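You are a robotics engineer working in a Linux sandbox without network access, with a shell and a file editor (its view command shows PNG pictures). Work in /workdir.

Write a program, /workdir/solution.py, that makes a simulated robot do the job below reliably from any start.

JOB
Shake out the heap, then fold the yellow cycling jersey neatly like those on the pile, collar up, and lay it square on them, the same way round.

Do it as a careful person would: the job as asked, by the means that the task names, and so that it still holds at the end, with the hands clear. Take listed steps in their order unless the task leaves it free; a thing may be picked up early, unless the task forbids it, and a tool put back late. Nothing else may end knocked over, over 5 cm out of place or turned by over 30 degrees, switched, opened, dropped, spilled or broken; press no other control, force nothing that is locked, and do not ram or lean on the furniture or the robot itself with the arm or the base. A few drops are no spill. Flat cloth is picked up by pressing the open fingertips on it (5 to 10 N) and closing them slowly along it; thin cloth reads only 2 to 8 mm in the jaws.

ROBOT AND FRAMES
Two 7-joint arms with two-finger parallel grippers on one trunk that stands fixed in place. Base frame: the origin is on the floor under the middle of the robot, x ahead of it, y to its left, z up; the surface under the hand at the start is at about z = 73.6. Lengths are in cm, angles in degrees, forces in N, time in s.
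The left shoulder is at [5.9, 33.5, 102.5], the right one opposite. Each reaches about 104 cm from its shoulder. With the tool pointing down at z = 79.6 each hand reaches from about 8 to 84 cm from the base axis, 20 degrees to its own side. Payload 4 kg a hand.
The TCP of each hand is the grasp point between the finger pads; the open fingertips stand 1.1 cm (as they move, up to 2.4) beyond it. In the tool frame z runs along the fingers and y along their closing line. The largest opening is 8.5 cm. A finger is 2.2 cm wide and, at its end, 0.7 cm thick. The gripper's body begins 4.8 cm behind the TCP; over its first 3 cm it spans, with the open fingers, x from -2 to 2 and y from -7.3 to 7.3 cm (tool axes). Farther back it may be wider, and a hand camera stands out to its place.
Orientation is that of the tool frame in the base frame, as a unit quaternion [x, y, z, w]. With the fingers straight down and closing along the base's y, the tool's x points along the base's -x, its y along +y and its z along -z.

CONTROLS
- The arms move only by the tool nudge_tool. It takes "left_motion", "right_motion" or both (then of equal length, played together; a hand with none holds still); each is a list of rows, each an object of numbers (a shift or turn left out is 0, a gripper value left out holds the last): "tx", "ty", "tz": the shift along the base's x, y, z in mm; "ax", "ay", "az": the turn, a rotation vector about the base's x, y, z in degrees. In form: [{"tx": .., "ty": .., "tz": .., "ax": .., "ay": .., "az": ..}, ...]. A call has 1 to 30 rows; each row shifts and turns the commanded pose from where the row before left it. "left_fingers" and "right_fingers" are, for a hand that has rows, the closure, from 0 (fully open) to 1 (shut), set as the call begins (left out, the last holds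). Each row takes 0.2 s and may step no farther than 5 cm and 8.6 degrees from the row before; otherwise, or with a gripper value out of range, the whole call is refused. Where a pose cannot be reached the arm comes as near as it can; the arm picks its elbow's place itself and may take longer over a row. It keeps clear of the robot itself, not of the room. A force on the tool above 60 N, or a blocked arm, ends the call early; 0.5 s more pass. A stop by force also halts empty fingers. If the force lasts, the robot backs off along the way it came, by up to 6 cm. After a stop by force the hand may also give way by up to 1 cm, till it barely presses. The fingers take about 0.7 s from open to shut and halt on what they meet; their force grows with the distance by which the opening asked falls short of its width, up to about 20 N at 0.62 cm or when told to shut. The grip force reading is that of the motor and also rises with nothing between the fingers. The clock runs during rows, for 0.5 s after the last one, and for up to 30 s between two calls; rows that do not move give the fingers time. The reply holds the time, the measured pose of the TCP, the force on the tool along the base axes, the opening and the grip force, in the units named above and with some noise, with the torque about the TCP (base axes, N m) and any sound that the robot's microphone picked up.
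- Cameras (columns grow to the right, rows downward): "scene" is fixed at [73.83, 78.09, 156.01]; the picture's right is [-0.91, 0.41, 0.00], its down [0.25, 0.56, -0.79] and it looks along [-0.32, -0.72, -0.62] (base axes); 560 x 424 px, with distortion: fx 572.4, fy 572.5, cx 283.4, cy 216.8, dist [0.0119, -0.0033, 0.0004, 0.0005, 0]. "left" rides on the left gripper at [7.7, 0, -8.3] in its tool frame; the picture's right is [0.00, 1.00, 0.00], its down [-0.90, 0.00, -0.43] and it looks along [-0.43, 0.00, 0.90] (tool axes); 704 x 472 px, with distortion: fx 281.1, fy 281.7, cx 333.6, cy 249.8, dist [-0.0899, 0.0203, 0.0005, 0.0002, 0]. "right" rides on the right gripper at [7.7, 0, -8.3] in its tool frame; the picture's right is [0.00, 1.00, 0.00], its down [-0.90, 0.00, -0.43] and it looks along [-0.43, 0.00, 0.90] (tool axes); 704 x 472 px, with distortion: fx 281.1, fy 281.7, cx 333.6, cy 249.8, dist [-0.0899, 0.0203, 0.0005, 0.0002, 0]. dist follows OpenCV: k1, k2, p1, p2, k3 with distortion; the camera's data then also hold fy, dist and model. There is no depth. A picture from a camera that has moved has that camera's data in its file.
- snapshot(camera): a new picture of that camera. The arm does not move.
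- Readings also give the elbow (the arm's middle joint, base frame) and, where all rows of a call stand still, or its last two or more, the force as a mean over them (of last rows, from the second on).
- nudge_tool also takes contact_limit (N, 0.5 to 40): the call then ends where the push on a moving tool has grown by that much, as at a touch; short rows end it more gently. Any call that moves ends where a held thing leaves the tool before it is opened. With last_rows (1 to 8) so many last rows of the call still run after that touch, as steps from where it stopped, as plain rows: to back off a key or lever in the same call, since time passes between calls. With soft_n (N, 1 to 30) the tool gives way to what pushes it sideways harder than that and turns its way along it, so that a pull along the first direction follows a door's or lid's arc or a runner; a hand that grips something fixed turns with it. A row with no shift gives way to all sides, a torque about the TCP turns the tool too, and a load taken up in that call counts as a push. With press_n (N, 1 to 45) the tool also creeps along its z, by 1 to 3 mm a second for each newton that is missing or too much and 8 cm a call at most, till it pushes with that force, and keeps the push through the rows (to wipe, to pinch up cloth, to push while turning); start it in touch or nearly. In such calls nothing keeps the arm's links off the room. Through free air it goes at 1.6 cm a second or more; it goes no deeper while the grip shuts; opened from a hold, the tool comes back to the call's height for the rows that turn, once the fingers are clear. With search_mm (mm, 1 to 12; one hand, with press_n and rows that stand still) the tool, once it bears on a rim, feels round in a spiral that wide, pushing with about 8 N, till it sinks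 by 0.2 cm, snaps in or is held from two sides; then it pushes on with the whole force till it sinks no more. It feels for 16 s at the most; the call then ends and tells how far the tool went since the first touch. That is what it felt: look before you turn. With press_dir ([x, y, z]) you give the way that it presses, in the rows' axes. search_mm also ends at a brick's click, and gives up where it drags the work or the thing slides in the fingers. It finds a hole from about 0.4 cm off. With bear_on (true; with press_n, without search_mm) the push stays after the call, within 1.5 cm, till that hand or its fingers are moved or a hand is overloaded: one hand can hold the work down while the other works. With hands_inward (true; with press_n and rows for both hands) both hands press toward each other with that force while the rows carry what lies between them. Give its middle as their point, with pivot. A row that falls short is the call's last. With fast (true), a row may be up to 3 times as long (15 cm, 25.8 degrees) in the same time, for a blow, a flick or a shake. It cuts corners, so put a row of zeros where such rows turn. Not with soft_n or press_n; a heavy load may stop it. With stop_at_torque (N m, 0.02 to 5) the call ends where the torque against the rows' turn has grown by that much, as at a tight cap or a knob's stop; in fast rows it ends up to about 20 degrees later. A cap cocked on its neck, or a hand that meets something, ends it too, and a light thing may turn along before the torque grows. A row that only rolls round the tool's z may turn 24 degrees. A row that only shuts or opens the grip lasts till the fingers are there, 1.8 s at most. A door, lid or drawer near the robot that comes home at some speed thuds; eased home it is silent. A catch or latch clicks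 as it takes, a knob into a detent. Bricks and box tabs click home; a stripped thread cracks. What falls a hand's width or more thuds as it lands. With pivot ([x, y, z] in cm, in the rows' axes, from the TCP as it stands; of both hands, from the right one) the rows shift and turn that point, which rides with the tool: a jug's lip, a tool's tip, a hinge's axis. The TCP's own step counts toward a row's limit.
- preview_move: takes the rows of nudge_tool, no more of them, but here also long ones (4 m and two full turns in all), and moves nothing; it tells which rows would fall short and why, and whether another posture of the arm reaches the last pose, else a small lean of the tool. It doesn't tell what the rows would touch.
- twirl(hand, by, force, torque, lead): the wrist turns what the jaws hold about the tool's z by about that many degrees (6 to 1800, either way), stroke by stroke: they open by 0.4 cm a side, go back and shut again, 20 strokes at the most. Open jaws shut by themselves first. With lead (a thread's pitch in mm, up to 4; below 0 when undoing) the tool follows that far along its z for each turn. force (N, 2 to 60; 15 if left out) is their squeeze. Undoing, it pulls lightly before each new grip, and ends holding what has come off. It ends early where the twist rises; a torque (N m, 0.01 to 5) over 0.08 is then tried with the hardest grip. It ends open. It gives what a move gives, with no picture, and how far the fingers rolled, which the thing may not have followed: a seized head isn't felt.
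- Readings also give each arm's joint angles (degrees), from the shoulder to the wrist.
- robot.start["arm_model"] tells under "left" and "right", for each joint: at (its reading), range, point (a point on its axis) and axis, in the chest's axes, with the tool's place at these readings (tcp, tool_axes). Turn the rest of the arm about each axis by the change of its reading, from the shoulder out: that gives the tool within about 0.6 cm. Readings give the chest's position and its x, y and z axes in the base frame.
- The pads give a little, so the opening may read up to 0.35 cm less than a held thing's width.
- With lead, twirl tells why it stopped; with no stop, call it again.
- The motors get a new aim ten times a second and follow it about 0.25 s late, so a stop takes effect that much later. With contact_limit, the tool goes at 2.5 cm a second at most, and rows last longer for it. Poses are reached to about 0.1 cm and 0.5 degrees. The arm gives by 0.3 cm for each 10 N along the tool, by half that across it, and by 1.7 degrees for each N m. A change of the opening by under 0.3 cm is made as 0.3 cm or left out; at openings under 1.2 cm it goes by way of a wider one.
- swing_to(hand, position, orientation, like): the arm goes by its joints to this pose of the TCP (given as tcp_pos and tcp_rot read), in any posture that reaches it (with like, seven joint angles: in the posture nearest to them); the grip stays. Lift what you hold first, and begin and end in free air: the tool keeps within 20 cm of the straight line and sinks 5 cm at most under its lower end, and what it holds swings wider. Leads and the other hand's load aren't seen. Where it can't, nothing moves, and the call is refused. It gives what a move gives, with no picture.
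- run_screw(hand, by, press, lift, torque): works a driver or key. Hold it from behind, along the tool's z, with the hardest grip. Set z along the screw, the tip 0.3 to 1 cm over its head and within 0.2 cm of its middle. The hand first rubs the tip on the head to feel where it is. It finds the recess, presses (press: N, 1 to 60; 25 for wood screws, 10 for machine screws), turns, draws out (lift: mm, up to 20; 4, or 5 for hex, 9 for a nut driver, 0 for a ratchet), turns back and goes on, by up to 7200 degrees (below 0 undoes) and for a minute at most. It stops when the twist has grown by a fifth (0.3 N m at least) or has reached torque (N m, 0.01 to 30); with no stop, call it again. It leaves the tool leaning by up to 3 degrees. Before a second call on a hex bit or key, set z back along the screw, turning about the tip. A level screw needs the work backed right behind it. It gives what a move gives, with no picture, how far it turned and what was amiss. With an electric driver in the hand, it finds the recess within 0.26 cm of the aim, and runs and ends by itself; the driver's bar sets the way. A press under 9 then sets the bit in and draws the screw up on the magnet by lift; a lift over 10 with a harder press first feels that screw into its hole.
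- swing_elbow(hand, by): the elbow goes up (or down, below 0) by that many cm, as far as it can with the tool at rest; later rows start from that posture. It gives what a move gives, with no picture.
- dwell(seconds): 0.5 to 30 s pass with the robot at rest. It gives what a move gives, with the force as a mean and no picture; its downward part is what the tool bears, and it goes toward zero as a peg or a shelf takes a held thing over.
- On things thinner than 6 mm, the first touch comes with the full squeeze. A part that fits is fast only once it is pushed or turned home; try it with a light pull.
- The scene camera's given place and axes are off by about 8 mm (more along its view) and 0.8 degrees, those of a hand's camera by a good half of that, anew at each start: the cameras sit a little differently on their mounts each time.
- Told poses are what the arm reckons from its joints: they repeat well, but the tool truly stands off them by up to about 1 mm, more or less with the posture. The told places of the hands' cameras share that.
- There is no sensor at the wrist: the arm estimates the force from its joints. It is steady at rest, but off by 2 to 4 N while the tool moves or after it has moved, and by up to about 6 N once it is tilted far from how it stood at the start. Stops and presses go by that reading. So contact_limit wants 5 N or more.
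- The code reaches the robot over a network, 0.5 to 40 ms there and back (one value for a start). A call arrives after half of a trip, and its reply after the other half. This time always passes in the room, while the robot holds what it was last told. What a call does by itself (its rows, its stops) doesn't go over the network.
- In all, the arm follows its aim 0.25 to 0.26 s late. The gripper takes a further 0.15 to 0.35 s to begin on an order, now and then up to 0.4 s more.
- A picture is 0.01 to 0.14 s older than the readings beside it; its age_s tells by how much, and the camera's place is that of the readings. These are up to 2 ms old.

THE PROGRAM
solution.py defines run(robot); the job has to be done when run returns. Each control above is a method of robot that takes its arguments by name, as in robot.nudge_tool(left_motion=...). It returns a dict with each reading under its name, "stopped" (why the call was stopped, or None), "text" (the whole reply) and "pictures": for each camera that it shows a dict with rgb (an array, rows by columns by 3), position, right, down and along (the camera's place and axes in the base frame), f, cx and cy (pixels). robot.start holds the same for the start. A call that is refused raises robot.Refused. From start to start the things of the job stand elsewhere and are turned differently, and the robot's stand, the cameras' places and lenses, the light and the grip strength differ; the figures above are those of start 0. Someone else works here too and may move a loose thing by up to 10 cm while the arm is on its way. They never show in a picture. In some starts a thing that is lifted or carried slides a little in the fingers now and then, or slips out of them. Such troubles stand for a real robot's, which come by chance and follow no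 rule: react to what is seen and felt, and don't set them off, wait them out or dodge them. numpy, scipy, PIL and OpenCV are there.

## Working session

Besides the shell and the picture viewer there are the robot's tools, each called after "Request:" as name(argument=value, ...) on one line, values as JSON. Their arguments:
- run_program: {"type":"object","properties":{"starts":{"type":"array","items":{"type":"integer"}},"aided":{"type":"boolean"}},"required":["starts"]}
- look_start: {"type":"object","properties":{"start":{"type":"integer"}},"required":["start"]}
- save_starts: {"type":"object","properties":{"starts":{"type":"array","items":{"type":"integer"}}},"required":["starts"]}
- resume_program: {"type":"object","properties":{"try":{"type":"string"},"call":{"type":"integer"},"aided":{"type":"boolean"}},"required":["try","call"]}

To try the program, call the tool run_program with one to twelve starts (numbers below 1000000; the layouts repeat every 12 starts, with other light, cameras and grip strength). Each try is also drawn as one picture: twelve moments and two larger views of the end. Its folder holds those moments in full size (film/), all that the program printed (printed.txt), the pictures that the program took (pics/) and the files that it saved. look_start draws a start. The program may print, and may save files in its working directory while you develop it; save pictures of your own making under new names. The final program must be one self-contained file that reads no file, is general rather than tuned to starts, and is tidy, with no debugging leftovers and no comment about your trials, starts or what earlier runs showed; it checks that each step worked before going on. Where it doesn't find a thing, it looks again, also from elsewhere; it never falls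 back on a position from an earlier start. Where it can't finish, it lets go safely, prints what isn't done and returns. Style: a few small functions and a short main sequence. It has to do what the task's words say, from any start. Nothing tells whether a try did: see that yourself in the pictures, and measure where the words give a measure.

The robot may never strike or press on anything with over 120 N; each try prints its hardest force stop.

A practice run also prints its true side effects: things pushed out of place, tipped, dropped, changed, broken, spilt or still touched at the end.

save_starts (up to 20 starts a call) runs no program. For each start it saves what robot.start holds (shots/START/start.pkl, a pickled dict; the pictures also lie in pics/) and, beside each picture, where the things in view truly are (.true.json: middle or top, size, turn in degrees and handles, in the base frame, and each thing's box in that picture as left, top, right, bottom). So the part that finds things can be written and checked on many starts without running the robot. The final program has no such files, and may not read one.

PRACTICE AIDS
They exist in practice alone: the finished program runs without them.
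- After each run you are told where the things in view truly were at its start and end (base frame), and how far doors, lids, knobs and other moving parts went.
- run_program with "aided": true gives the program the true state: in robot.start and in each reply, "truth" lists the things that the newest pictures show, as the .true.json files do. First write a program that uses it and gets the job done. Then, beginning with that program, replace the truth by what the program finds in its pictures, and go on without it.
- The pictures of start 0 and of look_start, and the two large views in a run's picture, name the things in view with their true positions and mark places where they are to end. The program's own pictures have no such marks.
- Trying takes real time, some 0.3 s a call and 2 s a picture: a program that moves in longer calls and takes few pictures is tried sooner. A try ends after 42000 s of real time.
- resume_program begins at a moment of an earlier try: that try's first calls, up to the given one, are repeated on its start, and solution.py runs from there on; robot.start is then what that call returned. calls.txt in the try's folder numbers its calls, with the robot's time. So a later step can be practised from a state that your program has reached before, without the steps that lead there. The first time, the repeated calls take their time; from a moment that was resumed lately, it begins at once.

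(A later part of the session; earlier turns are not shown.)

```bash
cd /workdir/dev; cat p2_shape.py p3_arms.py
```

```text
# ---------------------------------------------------------------- shapes on the map

def find_emblem(view, near=None):
    """The middle of the round print if all of it is in sight, else None."""
    best = None
    for blob in blobs(ndimage.binary_fill_holes(grow(view.ink, 0.75)), 50):
        ring = outline(grow(grow(blob, -3), 3) if grow(blob, -3).any() else blob)
        middle = ring.mean(0)
        radii = norm(ring - middle)
        if radii.std() < 0.06 * radii.mean() and view.seen[grow(blob, 0.5)].all():
            if near is None or norm(middle - near) < (12 if best is None else norm(best - near)):
                best = middle
    return best


def fit_rectangle(mask, angle=None):
    """Frame and size of the rectangle along the middles of the mask's sides, its x nearest to angle."""
    ring = outline(mask, CELL)
    middle, _, turn = cv2.minAreaRect(ring.astype(np.float32))
    frame = Frame(middle, turn if angle is None else angle + wrap(turn - angle, 90))
    size = np.ptp(frame.local(ring), axis=0)
    for _ in range(3):
        points, places, slopes, weights = frame.local(ring), np.zeros((2, 2)), [], []
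        for axis, end in product((0, 1), (0, 1)):
            side = points[((points[:, axis] > 0) == end) & (abs(points[:, 1 - axis]) < 0.4 * size[1 - axis])]
            if len(side) < 4:
                return frame, size
            places[axis, end] = np.median(side[:, axis])
            slopes.append(np.polyfit(side[:, 1 - axis], side[:, axis], 1)[0] * (2 * axis - 1))
            weights.append(size[1 - axis] ** 3)
        size = places[:, 1] - places[:, 0]
        frame = Frame(frame.world(places.mean(1)), frame.angle + np.degrees(np.average(slopes, weights=weights)))
    return frame, size


def box_mask(frame, size, margin=0.0):
    return (abs(frame.local(MAP)) < np.asarray(size) / 2 + margin).all(-1)


def find_tips(mask, radius, bulk=None):
    """The outline's corners, sharpest first: place, the way into the cloth and index on the outline."""
    ring = outline(mask)
    cells = MAP[::2, ::2][(mask if bulk is None else bulk)[::2, ::2]]
    near = cKDTree(cells).query_ball_point(ring, radius)
    opening = np.array([len(n) for n in near]) * (2 * CELL) ** 2 / (np.pi * radius ** 2) * 360
    opening = ndimage.gaussian_filter1d(opening, 1.0, mode="wrap")
    peaks = np.flatnonzero(opening == ndimage.minimum_filter1d(opening, 17, mode="wrap"))
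    return [SimpleNamespace(at=ring[i], inward=unit(cells[near[i]].mean(0) - ring[i]), opening=opening[i], index=i)
            for i in peaks[np.argsort(opening[peaks])] if opening[i] < 160]


def find_limb(mask):
    """The end of the largest part that sticks out of a heap, as a tip."""
    depth = ndimage.distance_transform_edt(mask) * CELL
    core = depth > 0.75 * depth.max()
    beyond = ndimage.distance_transform_edt(~core) * CELL - 0.75 * depth.max()
    limb = max(blobs(mask & (beyond > 0), 0) or [mask], key=lambda part: beyond[part].sum())
    middle = MAP[limb].mean(0)
    inward = unit(MAP[core][norm(MAP[core] - middle).argmin()] - middle)
    return SimpleNamespace(at=middle + inward * ((MAP[limb] - middle) @ inward).min(), inward=inward)


def find_hem(mask, width):
    """The straight end with two square corners, as a frame whose x points out of the cloth, and its width."""
    ring, best, least = outline(mask), None, 1.0
    tips = [tip for tip in find_tips(mask, 4) if tip.opening < 145]
    for a, b in product(tips, tips):
        span = norm(b.at - a.at)
        if abs(span - width) > 0.16 * width:
            continue
        frame = Frame((a.at + b.at) / 2, bearing(b.at - a.at) - 90)
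        points = frame.local(np.roll(ring, -a.index, 0))
        count = (b.index - a.index) % len(ring)
        sides = np.vstack([points[count:count + 30], points[-30:]])
        flaw = max(abs(points[:count, 0]).max() / 2.5, abs(abs(sides[:, 1]) - span / 2 - 0.7).max() / 4)
        if flaw < least:
            best, least = (frame, span), flaw
    return best


def measure_body(mask, angle, depth):
    """The jersey by that depth of its hem end: the hem's frame, its width, and the outline in that frame."""
    for _ in range(2):
        along = MAP @ direction(angle)
        end, size = fit_rectangle(mask & (along > along[mask].max() - depth), angle)
        angle = end.angle
    hem = Frame(end.world([size[0] / 2, 0]), angle)
    return hem, size[1], hem.local(outline(mask))


def find_near_edge(views):
    """The table's edge next to the robot, as a frame whose x points across the table."""
    points = []
    for view in views:
        top = grow(grow(view.table | grow(view.cloth, 2), -1.5), 1.5)
        points.append(MAP[top & np.roll(grow(view.seen, -0.5) & ~top, -1, 0)])
    points, angles, steps = np.vstack(points), np.arange(-30, 30, 0.5), np.arange(10, 60, 0.25)
    votes = np.array([np.histogram(points @ direction(angle), steps)[0] for angle in angles], float)
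    i, j = np.unravel_index(ndimage.gaussian_filter1d(votes, 2).argmax(), votes.shape)
    return Frame(steps[j] * direction(angles[i]), angles[i])


def calibrate(pictures, emblem):
    """Both cameras' mount errors and the emblem's place in space, from many pictures of it."""
    mounts = {hand: np.zeros(6) for hand in HANDS}
    for _ in range(2):
        sightings = []
        for picture in pictures:
            middle = find_emblem(top_view(picture, emblem[2], mounts[picture.hand]), emblem[:2])
            if middle is not None:
                sightings.append((picture, project(picture, np.r_[middle, emblem[2]], mounts[picture.hand])))

        def errors(x):
            mount = dict(zip(HANDS, x[:12].reshape(2, 6)))
            misses = [(project(picture, x[12:], mount[picture.hand]) - pixel) / 0.5 for picture, pixel in sightings]
            return np.concatenate([x[:12] / 0.35, (x[12:] - emblem) / 5, *misses])

        fit = least_squares(errors, np.r_[np.zeros(12), emblem], loss="soft_l1", f_scale=3)
        mounts, emblem = dict(zip(HANDS, fit.x[:12].reshape(2, 6))), fit.x[12:]
    return mounts, emblem, len(sightings) >= 5 and abs(fit.fun).max() < 6


# ---------------------------------------------------------------- arms

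def tool(yaw, tilt=(0.0, 0.0)):
    """The hand pointing down with its camera toward yaw, then tilted to point along tilt (degrees in x, y)."""
    tilt = np.asarray(tilt, float)
    tip = Rotation.from_rotvec(np.stack([tilt[..., 1], -tilt[..., 0], 0 * tilt[..., 0]], -1), degrees=True)
    return tip * Rotation.from_rotvec(np.multiply.outer(yaw, UP), degrees=True) * Rotation.from_quat([1, 0, 0, 0])


def heading(hand, point):
    return bearing(np.asarray(point)[..., :2] - SHOULDER[hand][:2])


def fingertip(opening):
    """How far the fingertips stand beyond the TCP."""
    return 2.4 + 5.7 * (np.cos(np.arcsin(opening / 11.4 - 0.105)) - 0.9945)


def posture(hand, position, rotation):
    """Elbow-up joint angles for tool poses, points along the arm, and the wrist's place from the shoulder."""
    position = np.atleast_2d(position)
    wrist = position - rotation.apply([0, 0, WRIST_TO_TCP])
    out = wrist - SHOULDER[hand]
    span, swing = np.clip(norm(out), 20, UPPER_ARM + FOREARM - 0.1), bearing(out)
    bend = np.degrees(np.arccos((span ** 2 - UPPER_ARM ** 2 - FOREARM ** 2) / (2 * UPPER_ARM * FOREARM)))
    rise = np.arccos((span ** 2 + UPPER_ARM ** 2 - FOREARM ** 2) / (2 * UPPER_ARM * span))
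    dip = np.degrees(np.arctan2(norm(out[:, :2]), out[:, 2]) - rise)
    elbow = SHOULDER[hand] + Rotation.from_euler("ZY", np.c_[swing, dip], degrees=True).apply(UPPER_ARM * UP)
    forearm = Rotation.from_euler("ZY", np.c_[swing, dip + bend], degrees=True)
    roll, pitch, twist = (forearm.inv() * rotation * Rotation.from_quat([0, 0, 1, 0])).as_euler("ZYZ", degrees=True).T
    joints = np.c_[-SIDE[hand] * swing, dip, 0 * dip, bend, SIDE[hand] * roll, pitch, SIDE[hand] * twist]
    links = ((position, wrist), (wrist, elbow), (elbow, SHOULDER[hand]))
    body = [a + (b - a) * share for a, b in links for share in (0.25, 0.5, 0.75, 1.0)]
    body += [position + rotation.apply(part) for part in ([5.5, 0, -8.5], [4, 0, -17])]
    return joints, np.stack(body, 1), out


def strain(joints, out):
    """How far postures lie beyond what the arm does with ease."""
    def over(value, limit):
        return np.maximum(value - limit, 0)
    return (6 * over(norm(out), 68) + 40 * over(norm(out), 71.5) + 5 * over(33, norm(out))
            + 4 * over(17, norm(out[:, :2])) + 4 * over(joints[:, 5], 110) + 4 * over(abs(joints[:, 6]), 155))


def choose_poses(options):
    """From each hand's (positions, rotations, costs), the cheapest poses that keep the arms apart."""
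    costs, bodies, picks = [], [], []
    for hand, (positions, rotations, cost) in options.items():
        joints, body, out = posture(hand, positions, rotations)
        cost = cost + strain(joints, out)
        keep = np.argsort(cost)[:70]
        costs.append(cost[keep])
        bodies.append(body[keep].astype(np.float32))
        picks.append(keep)
    total = costs[0]
    if len(costs) == 2:
        gaps = cdist(*(body.reshape(-1, 3) for body in bodies)).reshape(bodies[0].shape[:2] + bodies[1].shape[:2])
        total = costs[0][:, None] + costs[1] + 20 * np.maximum(13 - gaps.min((1, 3)), 0)
    best = np.unravel_index(total.argmin(), total.shape)
    return {hand: keep[i] for hand, keep, i in zip(options, picks, best)}, total.min()


def row(shift=(0, 0, 0), turn=(0, 0, 0)):
    return dict(zip(("tx", "ty", "tz", "ax", "ay", "az"), np.r_[10.0 * np.asarray(shift), turn].tolist()))


class Arms:
    """Both arms; a station is a dict that gives some hands a pose (position, rotation)."""

    def __init__(self, robot):
        self.robot, self.state = robot, dict(robot.start)
        self.aim = {hand: self.pose(hand) for hand in HANDS}

    def call(self, control, **arguments):
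        reply = getattr(self.robot, control)(**arguments)
        self.state.update(reply)
        return reply

    def pose(self, hand):
        return np.array(self.state[hand + "_tcp_pos"], float), Rotation.from_quat(self.state[hand + "_tcp_rot"])

    def holds(self, hand):
        return 0.1 < self.state[hand + "_gripper_width"] < 2.8

    def picture(self, hand):
        self.call("snapshot", camera=hand)
        return take_picture(self.state, hand)

    def follow(self, stations, step=4.8, opening=None, **options):
        """Go through the stations in straight lines; returns why the move was stopped, if it was."""
        rows = {hand: [] for hand in stations[0]}
        for station in stations:
            legs = {hand: (position - self.aim[hand][0], (rotation * self.aim[hand][1].inv()).as_rotvec(degrees=True))
                    for hand, (position, rotation) in station.items()}
            count = int(max(1, *(np.ceil(max(norm(shift) / step, norm(turn) / 8)) for shift, turn in legs.values())))
            for hand, (shift, turn) in legs.items():
                rows[hand] += [row(shift / count, turn / count)] * count
            self.aim.update(station)
        if opening is not None:
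            options.update({hand + "_fingers": float(1 - opening / FULL_OPENING) for hand in rows})
        stopped = None
        while any(rows.values()) and not stopped:
            motions = {hand + "_motion": part[:30] for hand, part in rows.items()}
            stopped = self.call("nudge_tool", **motions, **options)["stopped"]
            rows = {hand: part[30:] for hand, part in rows.items()}
        if stopped or "press_n" in options:
            self.aim.update({hand: self.pose(hand) for hand in rows})
        return stopped

    def shifted(self, hands, shift=(0, 0, 0)):
        return {hand: (self.aim[hand][0] + shift, self.aim[hand][1]) for hand in hands}

    def swing(self, hand, position, rotation):
        """Swing one empty hand to a pose with its elbow up; tells whether it got there."""
        try:
            self.call("swing_to", hand=hand, position=np.asarray(position, float).tolist(),
                      orientation=rotation.as_quat().tolist(), like=posture(hand, position, rotation)[0][0].tolist())
        except self.robot.Refused:
            return False
        self.aim[hand] = self.pose(hand)
        return norm(self.aim[hand][0] - position) < 1

    def park(self, hand):
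        return self.swing(hand, [40, 32 * SIDE[hand], 130], tool(0, (12, 0)))

    def clearance(self, hand, pose):
        """How near the arm in that pose comes to the other one as it stands."""
        other = HANDS[hand == "left"]
        return cdist(posture(hand, *pose)[1][0], posture(other, *self.aim[other])[1][0]).min()

    def travel(self, station):
        """Bring empty hands to a station in free air, clearing the way where the other arm is in it."""
        order = sorted(station, key=lambda hand: -self.clearance(hand, station[hand]))
        if self.clearance(order[0], station[order[0]]) < 16:
            self.park(HANDS[order[0] == "left"])
        if all(self.swing(hand, *station[hand]) for hand in order):
            return
        for hand in HANDS:
            self.park(hand)
        if not all(self.swing(hand, *station[hand]) for hand in order[::-1]) and self.follow([station]):
            raise Setback("the hands could not get to their places")
```

```bash
cd /workdir/dev; cat p4_scene.py p5_carry.py
```

```text
# ---------------------------------------------------------------- looking round

def eye_pose(hand, target, height, short, turn=0.0):
    """A pose whose camera sees the target past the fingers, from that far above and about `short` before it."""
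    way, ranges = heading(hand, target), np.arange(30.0, 90.0)
    pitches = np.degrees(np.arctan2(norm(target[:2] - SHOULDER[hand][:2]) - ranges, height))
    rotations = tool(way + turn, VIEW_TILT * direction(way + turn) + np.outer(pitches, direction(way)))
    cameras = np.c_[SHOULDER[hand][:2] + np.outer(ranges, direction(way)), np.full(len(ranges), target[2] + height)]
    positions = cameras - rotations.apply(CAMERA_AT)
    joints, _, out = posture(hand, positions, rotations)
    best = np.argmin(abs(ranges + short - norm(target[:2] - SHOULDER[hand][:2])) + strain(joints, out))
    return positions[best], rotations[best]


class Scene:
    """What is known of the table and the pile, and the means to look at the jersey."""

    def __init__(self, arms):
        self.arms = arms
        self.mounts = {hand: np.zeros(6) for hand in HANDS}
        self.height = ROUGH_TABLE_HEIGHT
        self.edge = self.free = self.pile = self.size = self.emblem = self.jersey_at = None

    def view(self, picture, above):
        return top_view(picture, self.height + above, self.mounts[picture.hand])

    def survey(self):
        """Find the table, the pile and the heap, feel the table's height and calibrate the cameras."""
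        pictures = [take_picture(self.arms.state, hand) for hand in HANDS]
        for sideways, lean in ((30, 12), (14, 30), (48, 25)):
            self.arms.travel({hand: (np.array([40, sideways * SIDE[hand], 130]), tool(0, (lean, 0))) for hand in HANDS})
            pictures += [self.arms.picture(hand) for hand in HANDS]
            if self.find_things(pictures):
                break
        else:
            raise Unfinished("the heap and the pile were not both found")
        self.feel_table()
        for higher in (0, 4, 8):
            if self.measure_pile(higher):
                return
        raise Unfinished("the pile could not be measured")

    def find_things(self, pictures):
        raised = [self.view(picture, 3) for picture in pictures[-2:]]
        things = blobs(grow(grow(agreed(raised, "cloth"), -2), 2), 80)
        emblems = [middle for middle in map(find_emblem, raised) if middle is not None]
        piles = [thing for thing in things if any(norm(MAP[thing] - middle).min() < 1 for middle in emblems)]
        if len(things) < 2 or not piles:
            return False
        pile = max(piles, key=lambda thing: area(thing) / np.prod(cv2.minAreaRect(np.float32(outline(thing)))[1]))
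        heap = next(thing for thing in things if thing is not pile)
        self.pile, self.size = fit_rectangle(pile)
        self.emblem = np.r_[min(emblems, key=lambda middle: norm(middle - self.pile.origin)), self.height + 3]
        self.jersey_at = MAP[heap].mean(0)
        level = [self.view(picture, 0) for picture in pictures]
        self.edge = find_near_edge(level)
        votes = sum(view.table * 1.0 - (view.seen & ~view.table & ~grow(view.cloth, 4)) for view in level)
        free = ((votes > 0) | grow(heap | pile, 6)) & (self.edge.local(MAP)[..., 0] > 0)
        self.free = ~sum(blobs(grow(grow(~free, -0.25), 0.25), 6), np.zeros_like(free))
        self.bare = self.free & ~grow(heap | pile, 4)
        return True

    def feel_table(self):
        spots = MAP[grow(self.bare, -9)]
        hand = HANDS[int(self.jersey_at[1] < self.pile.origin[1])]
        spot = spots[np.argmin(norm(spots - self.jersey_at) + 2 * abs(norm(spots - SHOULDER[hand][:2]) - 50))]
        rotation = tool(heading(hand, spot))
        self.arms.travel({hand: (np.r_[spot, self.height + 18], rotation)})
        self.arms.follow([{hand: (np.r_[spot, self.height + 5], rotation)}], opening=FULL_OPENING)
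        self.arms.follow([{hand: (np.r_[spot, self.height - 3], rotation)}], contact_limit=6)
        self.arms.follow([self.arms.shifted([hand])] * 3, press_n=7)
        self.height = self.arms.pose(hand)[0][2] - fingertip(FULL_OPENING)
        self.arms.follow([self.arms.shifted([hand], 18 * UP)])

    def measure_pile(self, higher):
        """Look at the pile's emblem from several sides, which also shows how the cameras are mounted."""
        pictures, target = [], np.r_[self.pile.origin, self.height]
        for hand in sorted(HANDS, key=lambda hand: -norm(target - SHOULDER[hand])):
            self.arms.park(HANDS[hand == "left"])
            for height, short, turn in ((56, 28, 0), (42, 20, -65), (42, 20, 65), (42, 0, 0)):
                self.arms.travel({hand: eye_pose(hand, target, height + higher, short, turn)})
                pictures.append(self.arms.picture(hand))
        mounts, emblem, agrees = calibrate(pictures, np.r_[self.emblem[:2], self.height + 3.5])
        if agrees:
            self.mounts, self.emblem = mounts, emblem
        view = self.view(pictures[-1], self.emblem[2] - self.height - 1)
        middle = find_emblem(view, self.emblem[:2])
        if middle is None:
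            return False
        self.emblem[:2] = self.emblem[:2] if agrees else middle
        pile = min(blobs(view.cloth, 12), key=lambda thing: norm(MAP[thing] - middle).min())
        self.pile, self.size = fit_rectangle(pile, bearing(MAP[pile].mean(0) - middle))
        return agrees or higher > 0

    def track_pile(self, pictures):
        """Follow the pile by its emblem, in case someone has moved it; tells whether it has moved."""
        picture = min(pictures, key=lambda picture: norm(picture.position[:2] - self.emblem[:2]))
        for picture in [picture] + pictures:
            middle = find_emblem(self.view(picture, self.emblem[2] - self.height), self.emblem[:2])
            if middle is not None:
                shift = middle - self.emblem[:2]
                if norm(shift) > 1:
                    self.pile, self.emblem[:2] = Frame(self.pile.origin + shift, self.pile.angle), middle
                return norm(shift) > 1
        return False

    def look(self, above=0.7, height=58.0):
        """The jersey as both hand cameras see it from above."""
        for attempt in range(4):
            self.arms.follow([self.arms.shifted(HANDS)], opening=FULL_OPENING)
            self.arms.travel({hand: eye_pose(hand, np.r_[self.jersey_at, self.height], height, 28) for hand in HANDS})
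            pictures = [self.arms.picture(hand) for hand in HANDS]
            self.track_pile(pictures)
            sight = self.find_jersey(pictures, above)
            if sight is None:
                self.jersey_at = self.edge.world([30, 25 * (attempt - 1)])
                continue
            self.jersey_at = MAP[sight.mask].mean(0)
            if sight.whole or attempt > 1:
                return sight
        raise Unfinished("the jersey is nowhere to be seen on the table")

    def find_jersey(self, pictures, above):
        views = [self.view(picture, above) for picture in pictures]
        elsewhere = ~box_mask(self.pile, self.size, 2) & (self.edge.local(MAP)[..., 0] > -4)
        parts = blobs(grow(grow(agreed(views, "cloth") & elsewhere, -0.75), 0.75), 100)
        if not parts:
            return None
        seen = np.any([view.seen for view in views], 0)
        return SimpleNamespace(
            mask=parts[0], bulk=np.any([view.cloth for view in views], 0), views=views, pictures=pictures,
            whole=seen[grow(parts[0], 1)].all(), ink=max(area(view.ink & grow(parts[0], -1.5)) for view in views))


def agreed(views, kind):
    """Where all the views that see a place find that kind of thing."""
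    masks = [getattr(view, kind) for view in views]
    return np.any(masks, 0) & np.all([mask | ~view.seen for mask, view in zip(masks, views)], 0)


# ---------------------------------------------------------------- pinching and carrying cloth

TILTS = np.array([tilt for tilt in product(np.arange(-72.0, 73, 6), repeat=2) if np.hypot(*tilt) <= 75])


def grip(at, closing, path, slack=0.5):
    """A pinch at a place on the table, the jaws closing along a bearing, and the way to carry it.

    The path lists (place of the fingertips, turn of the cloth so far, wished tilt of the hand);
    slack is the cost for each degree that the jaws close off that bearing.
    """
    return SimpleNamespace(at=np.asarray(at, float), closing=closing, path=path, slack=slack)


def pinch_options(hand, hold, opening):
    """Poses that put both open fingertips on the cloth, with their costs and yaws."""
    off, flip, lean = np.array(list(product(np.arange(-90, 90, 10), (0, 180), np.arange(-20, 56, 5)))).T
    yaw = hold.closing + 90 + off + flip
    rotations = tool(yaw, lean[:, None] * direction(yaw))
    touching = np.c_[-np.clip(lean / 20, -1.1, 1.1), 0 * lean, fingertip(opening) + 0 * lean]
    positions = hold.at - rotations.apply(touching)
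    twist = wrap(yaw - heading(hand, hold.at))
    twists = np.array([twist + turn - heading(hand, place) + heading(hand, hold.at) for place, turn, _ in hold.path])
    twist = np.maximum(abs(twists).max(0), abs(twist))
    camera_under = np.maximum(-(direction(yaw) * hold.path[-1][2]).sum(-1), 0)
    cost = hold.slack * abs(off) + abs(lean) + 0.05 * twist + 3 * np.maximum(twist - 135, 0) + 0.3 * camera_under
    return (positions, rotations, cost), yaw


def plan_for(holds, opening):
    """The stations that carry out each hand's grip, the pinch first, and what they cost."""
    options, yaws = {}, {}
    for hand, hold in holds.items():
        options[hand], yaws[hand] = pinch_options(hand, hold, opening)
    picks, cost = choose_poses(options)
    yaws = {hand: yaws[hand][i] for hand, i in picks.items()}
    stations, worst = [{hand: (options[hand][0][i], options[hand][1][i]) for hand, i in picks.items()}], 0.0
    for stops in zip(*(hold.path for hold in holds.values())):
        for hand, (place, turn, wish) in zip(holds, stops):
            rotations = tool(yaws[hand] + turn, TILTS)
            positions = place - rotations.apply([0, 0, fingertip(0)])
            low = holds[hand].at[2] + 5.5 - (positions + rotations.apply(CAMERA_AT))[:, 2]
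            options[hand] = positions, rotations, 0.5 * norm(TILTS - wish) + 30 * np.maximum(low, 0)
        picks, step_cost = choose_poses(options)
        stations.append({hand: (options[hand][0][i], options[hand][1][i]) for hand, i in picks.items()})
        worst = max(worst, step_cost)
    return SimpleNamespace(stations=stations, cost=cost + worst, hands=list(holds), holds=holds, opening=opening)


def plan(grips, opening=4.5):
    """The easiest way to share the grips between the hands."""
    return min((plan_for(dict(zip(hands, grips)), opening) for hands in (HANDS, HANDS[::-1])), key=lambda way: way.cost)


def check_hold(arms, hands, stopped=None):
    if stopped or not all(arms.holds(hand) for hand in hands):
        raise Setback(stopped or "the jaws are empty")


def has_moved(scene, sight, hand, at):
    """Whether the hovering hand sees the jersey elsewhere than it lay."""
    view = scene.view(scene.arms.picture(hand), 0.7)
    gone = view.table & grow(sight.mask, -1.5)
    come = view.cloth & ~grow(sight.bulk, 3) & (norm(MAP - at[:2]) < 9) & ~box_mask(scene.pile, scene.size, 3)
    return area(gone | come) > 15


def pinch(scene, way, sight, hover=12.0, thickness=0.6):
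    """Press the open fingertips on the cloth and close them; tells whether all the hands hold it."""
    arms, press = scene.arms, {"press_n": PINCH_FORCE, "press_dir": [0, 0, -1]}

    def above(height):
        return {hand: (position + height * UP, rotation) for hand, (position, rotation) in way.stations[0].items()}

    for hand in set(HANDS) - set(way.hands):
        arms.park(hand)
    arms.travel(above(hover))
    if any(has_moved(scene, sight, hand, hold.at) for hand, hold in way.holds.items()):
        return False
    arms.follow([above(thickness + 4), above(thickness + 2), above(thickness + 0.8), above(thickness)], opening=way.opening)
    for _ in range(3):
        arms.follow([arms.shifted(way.hands)] * 4, **press)
        if all(arms.state[hand + "_ft_force"][2] > 0.7 * PINCH_FORCE for hand in way.hands):
            break
    arms.follow([arms.shifted(way.hands)], opening=0, **press)
    if all(arms.holds(hand) for hand in way.hands):
        return True
    let_go(arms, way.hands)
    return False


def carry(arms, stations, **options):
    check_hold(arms, stations[0], arms.follow(stations, **options))


def shake(arms, hands):
    """Jerk the hanging cloth down and up so that its folds fall out."""
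    carry(arms, [arms.shifted(hands, -5 * UP), arms.shifted(hands)] * 3, step=15, fast=True)


def let_go(arms, hands, opening=4.5, stroke=None):
    """Open the jaws, stroke the standing edge over if asked, and draw the hands off the cloth."""
    arms.follow([arms.shifted(hands)], opening=opening)
    if stroke is not None:
        arms.follow([arms.shifted(hands, np.r_[stroke, 0])], step=2)
    clear = {hand: (arms.aim[hand][0] - arms.aim[hand][1].apply(4 * UP), arms.aim[hand][1]) for hand in hands}
    arms.follow([clear, {hand: (position + 9 * UP, rotation) for hand, (position, rotation) in clear.items()}])
```

```bash
cd /workdir/dev; cat p6_spread.py p7_fold.py
```

```text
# ---------------------------------------------------------------- shaking out and spreading

def work_place(scene):
    """Where the jersey is to lie for folding (the collar's middle, x toward the hem) and on which side of the pile."""
    pile = scene.edge.local(MAP[box_mask(scene.pile, scene.size)])[:, 1]
    side = np.sign(scene.edge.local(MAP[scene.free])[:, 1].mean() - pile.mean())
    ahead = scene.edge.local([scene.edge.origin[0] + 20, 0])[1]
    across = side * max((side * pile).max() + 1.2 * scene.size[1] + 4, side * ahead)
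    return Frame(scene.edge.world([3, across]), scene.edge.angle), side


def lay_profile(length, extra):
    """(Distance still to go, height) for hands that trail hanging cloth of that length onto the table."""
    run = length + extra
    return [(run, length + 3), (run - 14, length - 4), ((run - 14) / 2, (length - 3) / 2), (0, 1.2)]


def hanging_stops(scene, start, end, length, extra):
    """(Place, share of the turn, height) to lift cloth, shake it over the table and trail it along end's x."""
    profile = lay_profile(length, extra)
    top = scene.edge.world(np.maximum(scene.edge.local(end.world([-profile[0][0], 0])), [8, -np.inf]))
    stops = [(start + 0.1 * (top - start), 0.1, 0.4 * length), (start + 0.5 * (top - start), 0.5, length), (top, 1, length + 8)]
    return stops + [(end.world([-left, 0]), 1, height) for left, height in profile]


def hang_and_lay(scene, way, sight, hover=12.0):
    """Pinch, lift, shake, trail the jersey onto the table and let go; returns where the pinched places end."""
    if not pinch(scene, way, sight, hover):
        return None
    carry(scene.arms, way.stations[1:4])
    shake(scene.arms, way.hands)
    carry(scene.arms, way.stations[4:])
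    let_go(scene.arms, way.hands)
    scene.jersey_at = np.mean([hold.path[-2][0][:2] for hold in way.holds.values()], 0)
    return [hold.path[-1][0][:2] for hold in way.holds.values()]


def draw_out(scene, sight, tip):
    """Shake the jersey by one tip and trail it along the table toward the pile, which brings its far ends out."""
    place, side = work_place(scene)
    side *= VAR.pop("wrong", 1)
    at = tip.at + 2.5 * tip.inward
    end = Frame(place.world([17, -side * 21]), place.angle - side * 90)
    turn = wrap(end.angle - bearing(tip.inward), 180)
    path = [(np.r_[point, scene.height + height], share * turn, 0)
            for point, share, height in hanging_stops(scene, at, end, 2.3 * scene.size[0], 15)]
    hang_and_lay(scene, plan([grip(np.r_[at, scene.height], bearing(tip.inward) + 90, path, 0.2)]), sight, 17)


def two_hand_way(scene, points, closings, end, length):
    """Carry two points so that the first ends on the left of the frame `end`, trailing along its x."""
    middle, half = (points[0] + points[1]) / 2, norm(points[0] - points[1]) / 2
    turn = wrap(end.angle + 90 - bearing(points[0] - points[1]))
    grips = []
    for point, closing, side in zip(points, closings, (1, -1)):
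        path = [(np.r_[Frame(at, end.angle + (share - 1) * turn).world([0, side * half]), scene.height + height], share * turn, 0)
                for at, share, height in hanging_stops(scene, middle, end, length, 8)]
        grips.append(grip(np.r_[point, scene.height], closing, path, 0.2))
    return plan(grips)


def open_out(scene, sight, tips):
    """Shake the jersey by two tips and trail it toward the robot; returns where they end."""
    place, side = work_place(scene)
    tips = sorted(tips, key=lambda tip: place.local(tip.at)[1])
    points = [tip.at + 2.5 * tip.inward for tip in tips]
    end = Frame(place.world([3, 2 * side]), place.angle + 180)
    way = two_hand_way(scene, points, [bearing(tip.inward) + 90 for tip in tips], end, 1.55 * scene.size[0])
    return hang_and_lay(scene, way, sight)


def lay_by_hem(scene, sight, hem, width):
    """Shake the jersey by its hem corners and trail it away from the robot, so the collar lies nearest."""
    place, _ = work_place(scene)
    length = 2 * scene.size[0] - 2
    points = hem.world([[-2.2, width / 2 - 2.8], [-2.2, 2.8 - width / 2]])
    points = sorted(points, key=lambda point: -place.local(point)[1])
    end = Frame(place.world([length, 0]), place.angle)
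    hang_and_lay(scene, two_hand_way(scene, points, [hem.angle + 90] * 2, end, length), sight)


def lies_flat(scene, sight, hem):
    """Whether the whole body lies spread out, from the hem to the shoulders."""
    length = 2 * scene.size[0]
    hem, width, ring = measure_body(sight.mask, hem.angle, length / 2)
    body = box_mask(Frame(hem.world([-0.42 * length, 0]), hem.angle), [0.84 * length, width], -1.5)
    middle = box_mask(Frame(hem.world([-length / 2, 0]), hem.angle), [length, scene.size[1]], -1.5)
    return (area((body | middle) & ~sight.mask) < 4 and ring[:, 0].min() > -1.15 * length
            and abs(ring[ring[:, 0] > -length / 2, 1]).max() < width / 2 + 2)


def next_tips(tips, held):
    """The two tips to shake by: those farthest apart, or the one that hung lowest and one that was held."""
    if held is None:
        return max(combinations(tips, 2), key=lambda pair: norm(pair[0].at - pair[1].at))
    line = Frame(held[0], bearing(held[1] - held[0]))
    lowest = max(tips, key=lambda tip: abs(line.local(tip.at)[1]))
    kept = [min(tips, key=lambda tip: norm(tip.at - point)) for point in held]
    return lowest, max(kept, key=lambda tip: norm(tip.at - lowest.at))


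def spread(scene):
    """Shake the jersey out until it lies flat on its front beside the pile, the collar nearest."""
    held = None
    for _ in range(VAR.get("rounds", 6)):
        sight = scene.look()
        place, side = work_place(scene)
        hem, tips = find_hem(sight.mask, 1.6 * scene.size[1]), find_tips(sight.mask, 5)
        laid = hem and lies_flat(scene, sight, hem[0]) and abs(wrap(hem[0].angle - place.angle)) < 20
        if laid and sight.ink > 15:
            held = draw_out(scene, sight, max(tips, key=lambda tip: hem[0].local(tip.at) @ [-0.3, side]))
        elif laid and norm(hem[0].origin - place.world([2 * scene.size[0], 0])) < 8:
            return sight
        elif hem:
            held = lay_by_hem(scene, sight, *hem)
        elif len(tips) < 2 or np.ptp(MAP[sight.mask] @ direction(np.arange(0, 180, 15)).T, axis=0).max() < 1.5 * scene.size[0]:
            held = draw_out(scene, sight, find_limb(sight.mask))
        else:
            held = open_out(scene, sight, next_tips(tips, held))
    raise Setback("the jersey would not lie flat")


# ---------------------------------------------------------------- folding

def fold_grip(scene, at, closing, toward, reach, rest, tilt, give=0.0):
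    """A grip that carries a place along the bearing `toward`, over a crease that lies `reach` away."""
    path = []
    for share in np.linspace(0, 1, 7)[1:]:
        back, up = reach * direction(180 * share)
        place = np.r_[at + give + (reach - back) * direction(toward), scene.height + 0.7 * up + rest * np.sqrt(share)]
        path.append((place, 0, -tilt * share * direction(toward)))
    return grip(np.r_[at, scene.height], closing, path, 1.5)


def take_hold(scene, sight, choose, **options):
    """Pinch the jersey in the way that choose makes of a sight, looking anew as long as that fails."""
    for _ in range(VAR.get("tries", 4)):
        way = choose(sight)
        if pinch(scene, way, sight, **options):
            return way
        sight = scene.look()
    raise Setback("the jersey could not be pinched")


def fold_side(scene, sight, side, flap):
    """Fold one side, sleeve and all, onto the back."""
    opening, depth, tilt, rest = VAR["side"][side]

    def choose(sight):
        hem, width, ring = measure_body(sight.mask, scene.edge.angle, scene.size[0])
        ring[:, 1] *= side
        corner = np.array([-2.2, ring[abs(ring[:, 0] + 2.2) < 1, 1].max()])
        upper = ring[ring[:, 0] < -1.2 * scene.size[0]]
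        sleeve = upper[upper[:, 1] > upper[:, 1].max() - 0.8].mean(0)
        return plan([fold_grip(scene, hem.world([along, side * (out - depth + opening / 2)]), hem.angle + 90,
                               hem.angle - 90 * side, out - depth - width / 2 + flap, rest, tilt)
                     for along, out in (corner, sleeve)], opening)

    way = take_hold(scene, sight, choose)
    peek(scene.arms)
    carry(scene.arms, way.stations[1:], step=3)
    peek(scene.arms)
    let_go(scene.arms, HANDS, 2.5)
    return scene.look()


def fold_in_half(scene, sight):
    """Fold the collar end over onto the hem."""
    opening, depth, inset, rest, stroke, short = VAR["half"]

    def choose(sight):
        hem, width, ring = measure_body(sight.mask, scene.edge.angle, 1.7 * scene.size[0])
        length = -ring[:, 0].min()
        sides, grips = ring[abs(ring[:, 0] + length - 6) < 1, 1], []
        for across in (sides.max() - inset, sides.min() + inset):
            shoulder = ring[abs(ring[:, 1] - across) < 0.5, 0].min()
            grips.append(fold_grip(scene, hem.world([shoulder + depth - opening / 2, across]), hem.angle, hem.angle,
                                   -length / 2 - shoulder - depth - short, rest, 30))
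        return plan(grips, opening)

    way = take_hold(scene, sight, choose, thickness=0.9)
    peek(scene.arms)
    carry(scene.arms, way.stations[1:4], step=3.5)
    peek(scene.arms)
    carry(scene.arms, way.stations[4:], step=3.5)
    peek(scene.arms)
    let_go(scene.arms, HANDS, 2.5, stroke * scene.edge.axes[0])
    scene.jersey_at = scene.jersey_at + scene.size[0] / 2 * scene.edge.axes[0]
    return scene.look(1.2)


def stack(scene, sight):
    """Lift the folded jersey by the corners of its collar end and lay it on the pile."""
    opening, inset, depth, give = VAR["stack"]

    def choose(sight):
        packet, size = fit_rectangle(sight.mask, scene.edge.angle)
        reach, turn, top = size[0] - depth, wrap(scene.pile.angle - packet.angle), scene.emblem[2]
        ring, along, grips = packet.local(outline(sight.mask)), size[0] / 2 - depth, []
        sides = ring[abs(ring[:, 0] - along) < 1, 1]
        for across in (sides.max() - inset, sides.min() + inset):
            at, held = packet.world([along, across]), across - give * np.sign(across)
            path = [(np.r_[packet.world([along - back * reach, held]), level + up * reach], 0, 25 * packet.axes[0])
                    for back, up, level in ((0.15, 0.45, scene.height), (0.45, 0.85, scene.height), (0.7, 1.25, top + 1.5))]
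            path += [(np.r_[scene.pile.world([along - back * reach, held]), top + 1.0 + up * reach], turn, 25 * min(up, 1) * scene.pile.axes[0])
                     for back, up in ((1.1, 1.25), (1.1, 1.02), (0.85, 0.87), (0.5, 0.74), (0.2, 0.47), (0.05, 0.2), (0, 0))]
            grips.append(grip(np.r_[at, scene.height], packet.angle + 90, path, 1.5))
        return plan(grips, opening)

    way = take_hold(scene, sight, choose, thickness=1.0)
    peek(scene.arms)
    carry(scene.arms, way.stations[1:3], step=3.5)
    peek(scene.arms)
    carry(scene.arms, way.stations[3:5], step=3.5)
    peek(scene.arms)
    carry(scene.arms, way.stations[5:], step=2.5)
    peek(scene.arms)
    let_go(scene.arms, HANDS, opening)
    scene.arms.follow([scene.arms.shifted(HANDS)], opening=FULL_OPENING)
    scene.arms.park("left")
    for height, short in ((40, 0), (25, 25)):
        scene.arms.travel({"right": eye_pose("right", np.r_[scene.pile.origin, scene.height], height, short)})
        scene.arms.picture("right")


def run(robot):
    scene = Scene(Arms(robot))
    scene.survey()
    sight = spread(scene)
    flap = (measure_body(sight.mask, scene.edge.angle, scene.size[0])[1] - scene.size[1]) / 2
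    for side in (1, -1):
        sight = fold_side(scene, sight, side, flap)
    stack(scene, fold_in_half(scene, sight))
```

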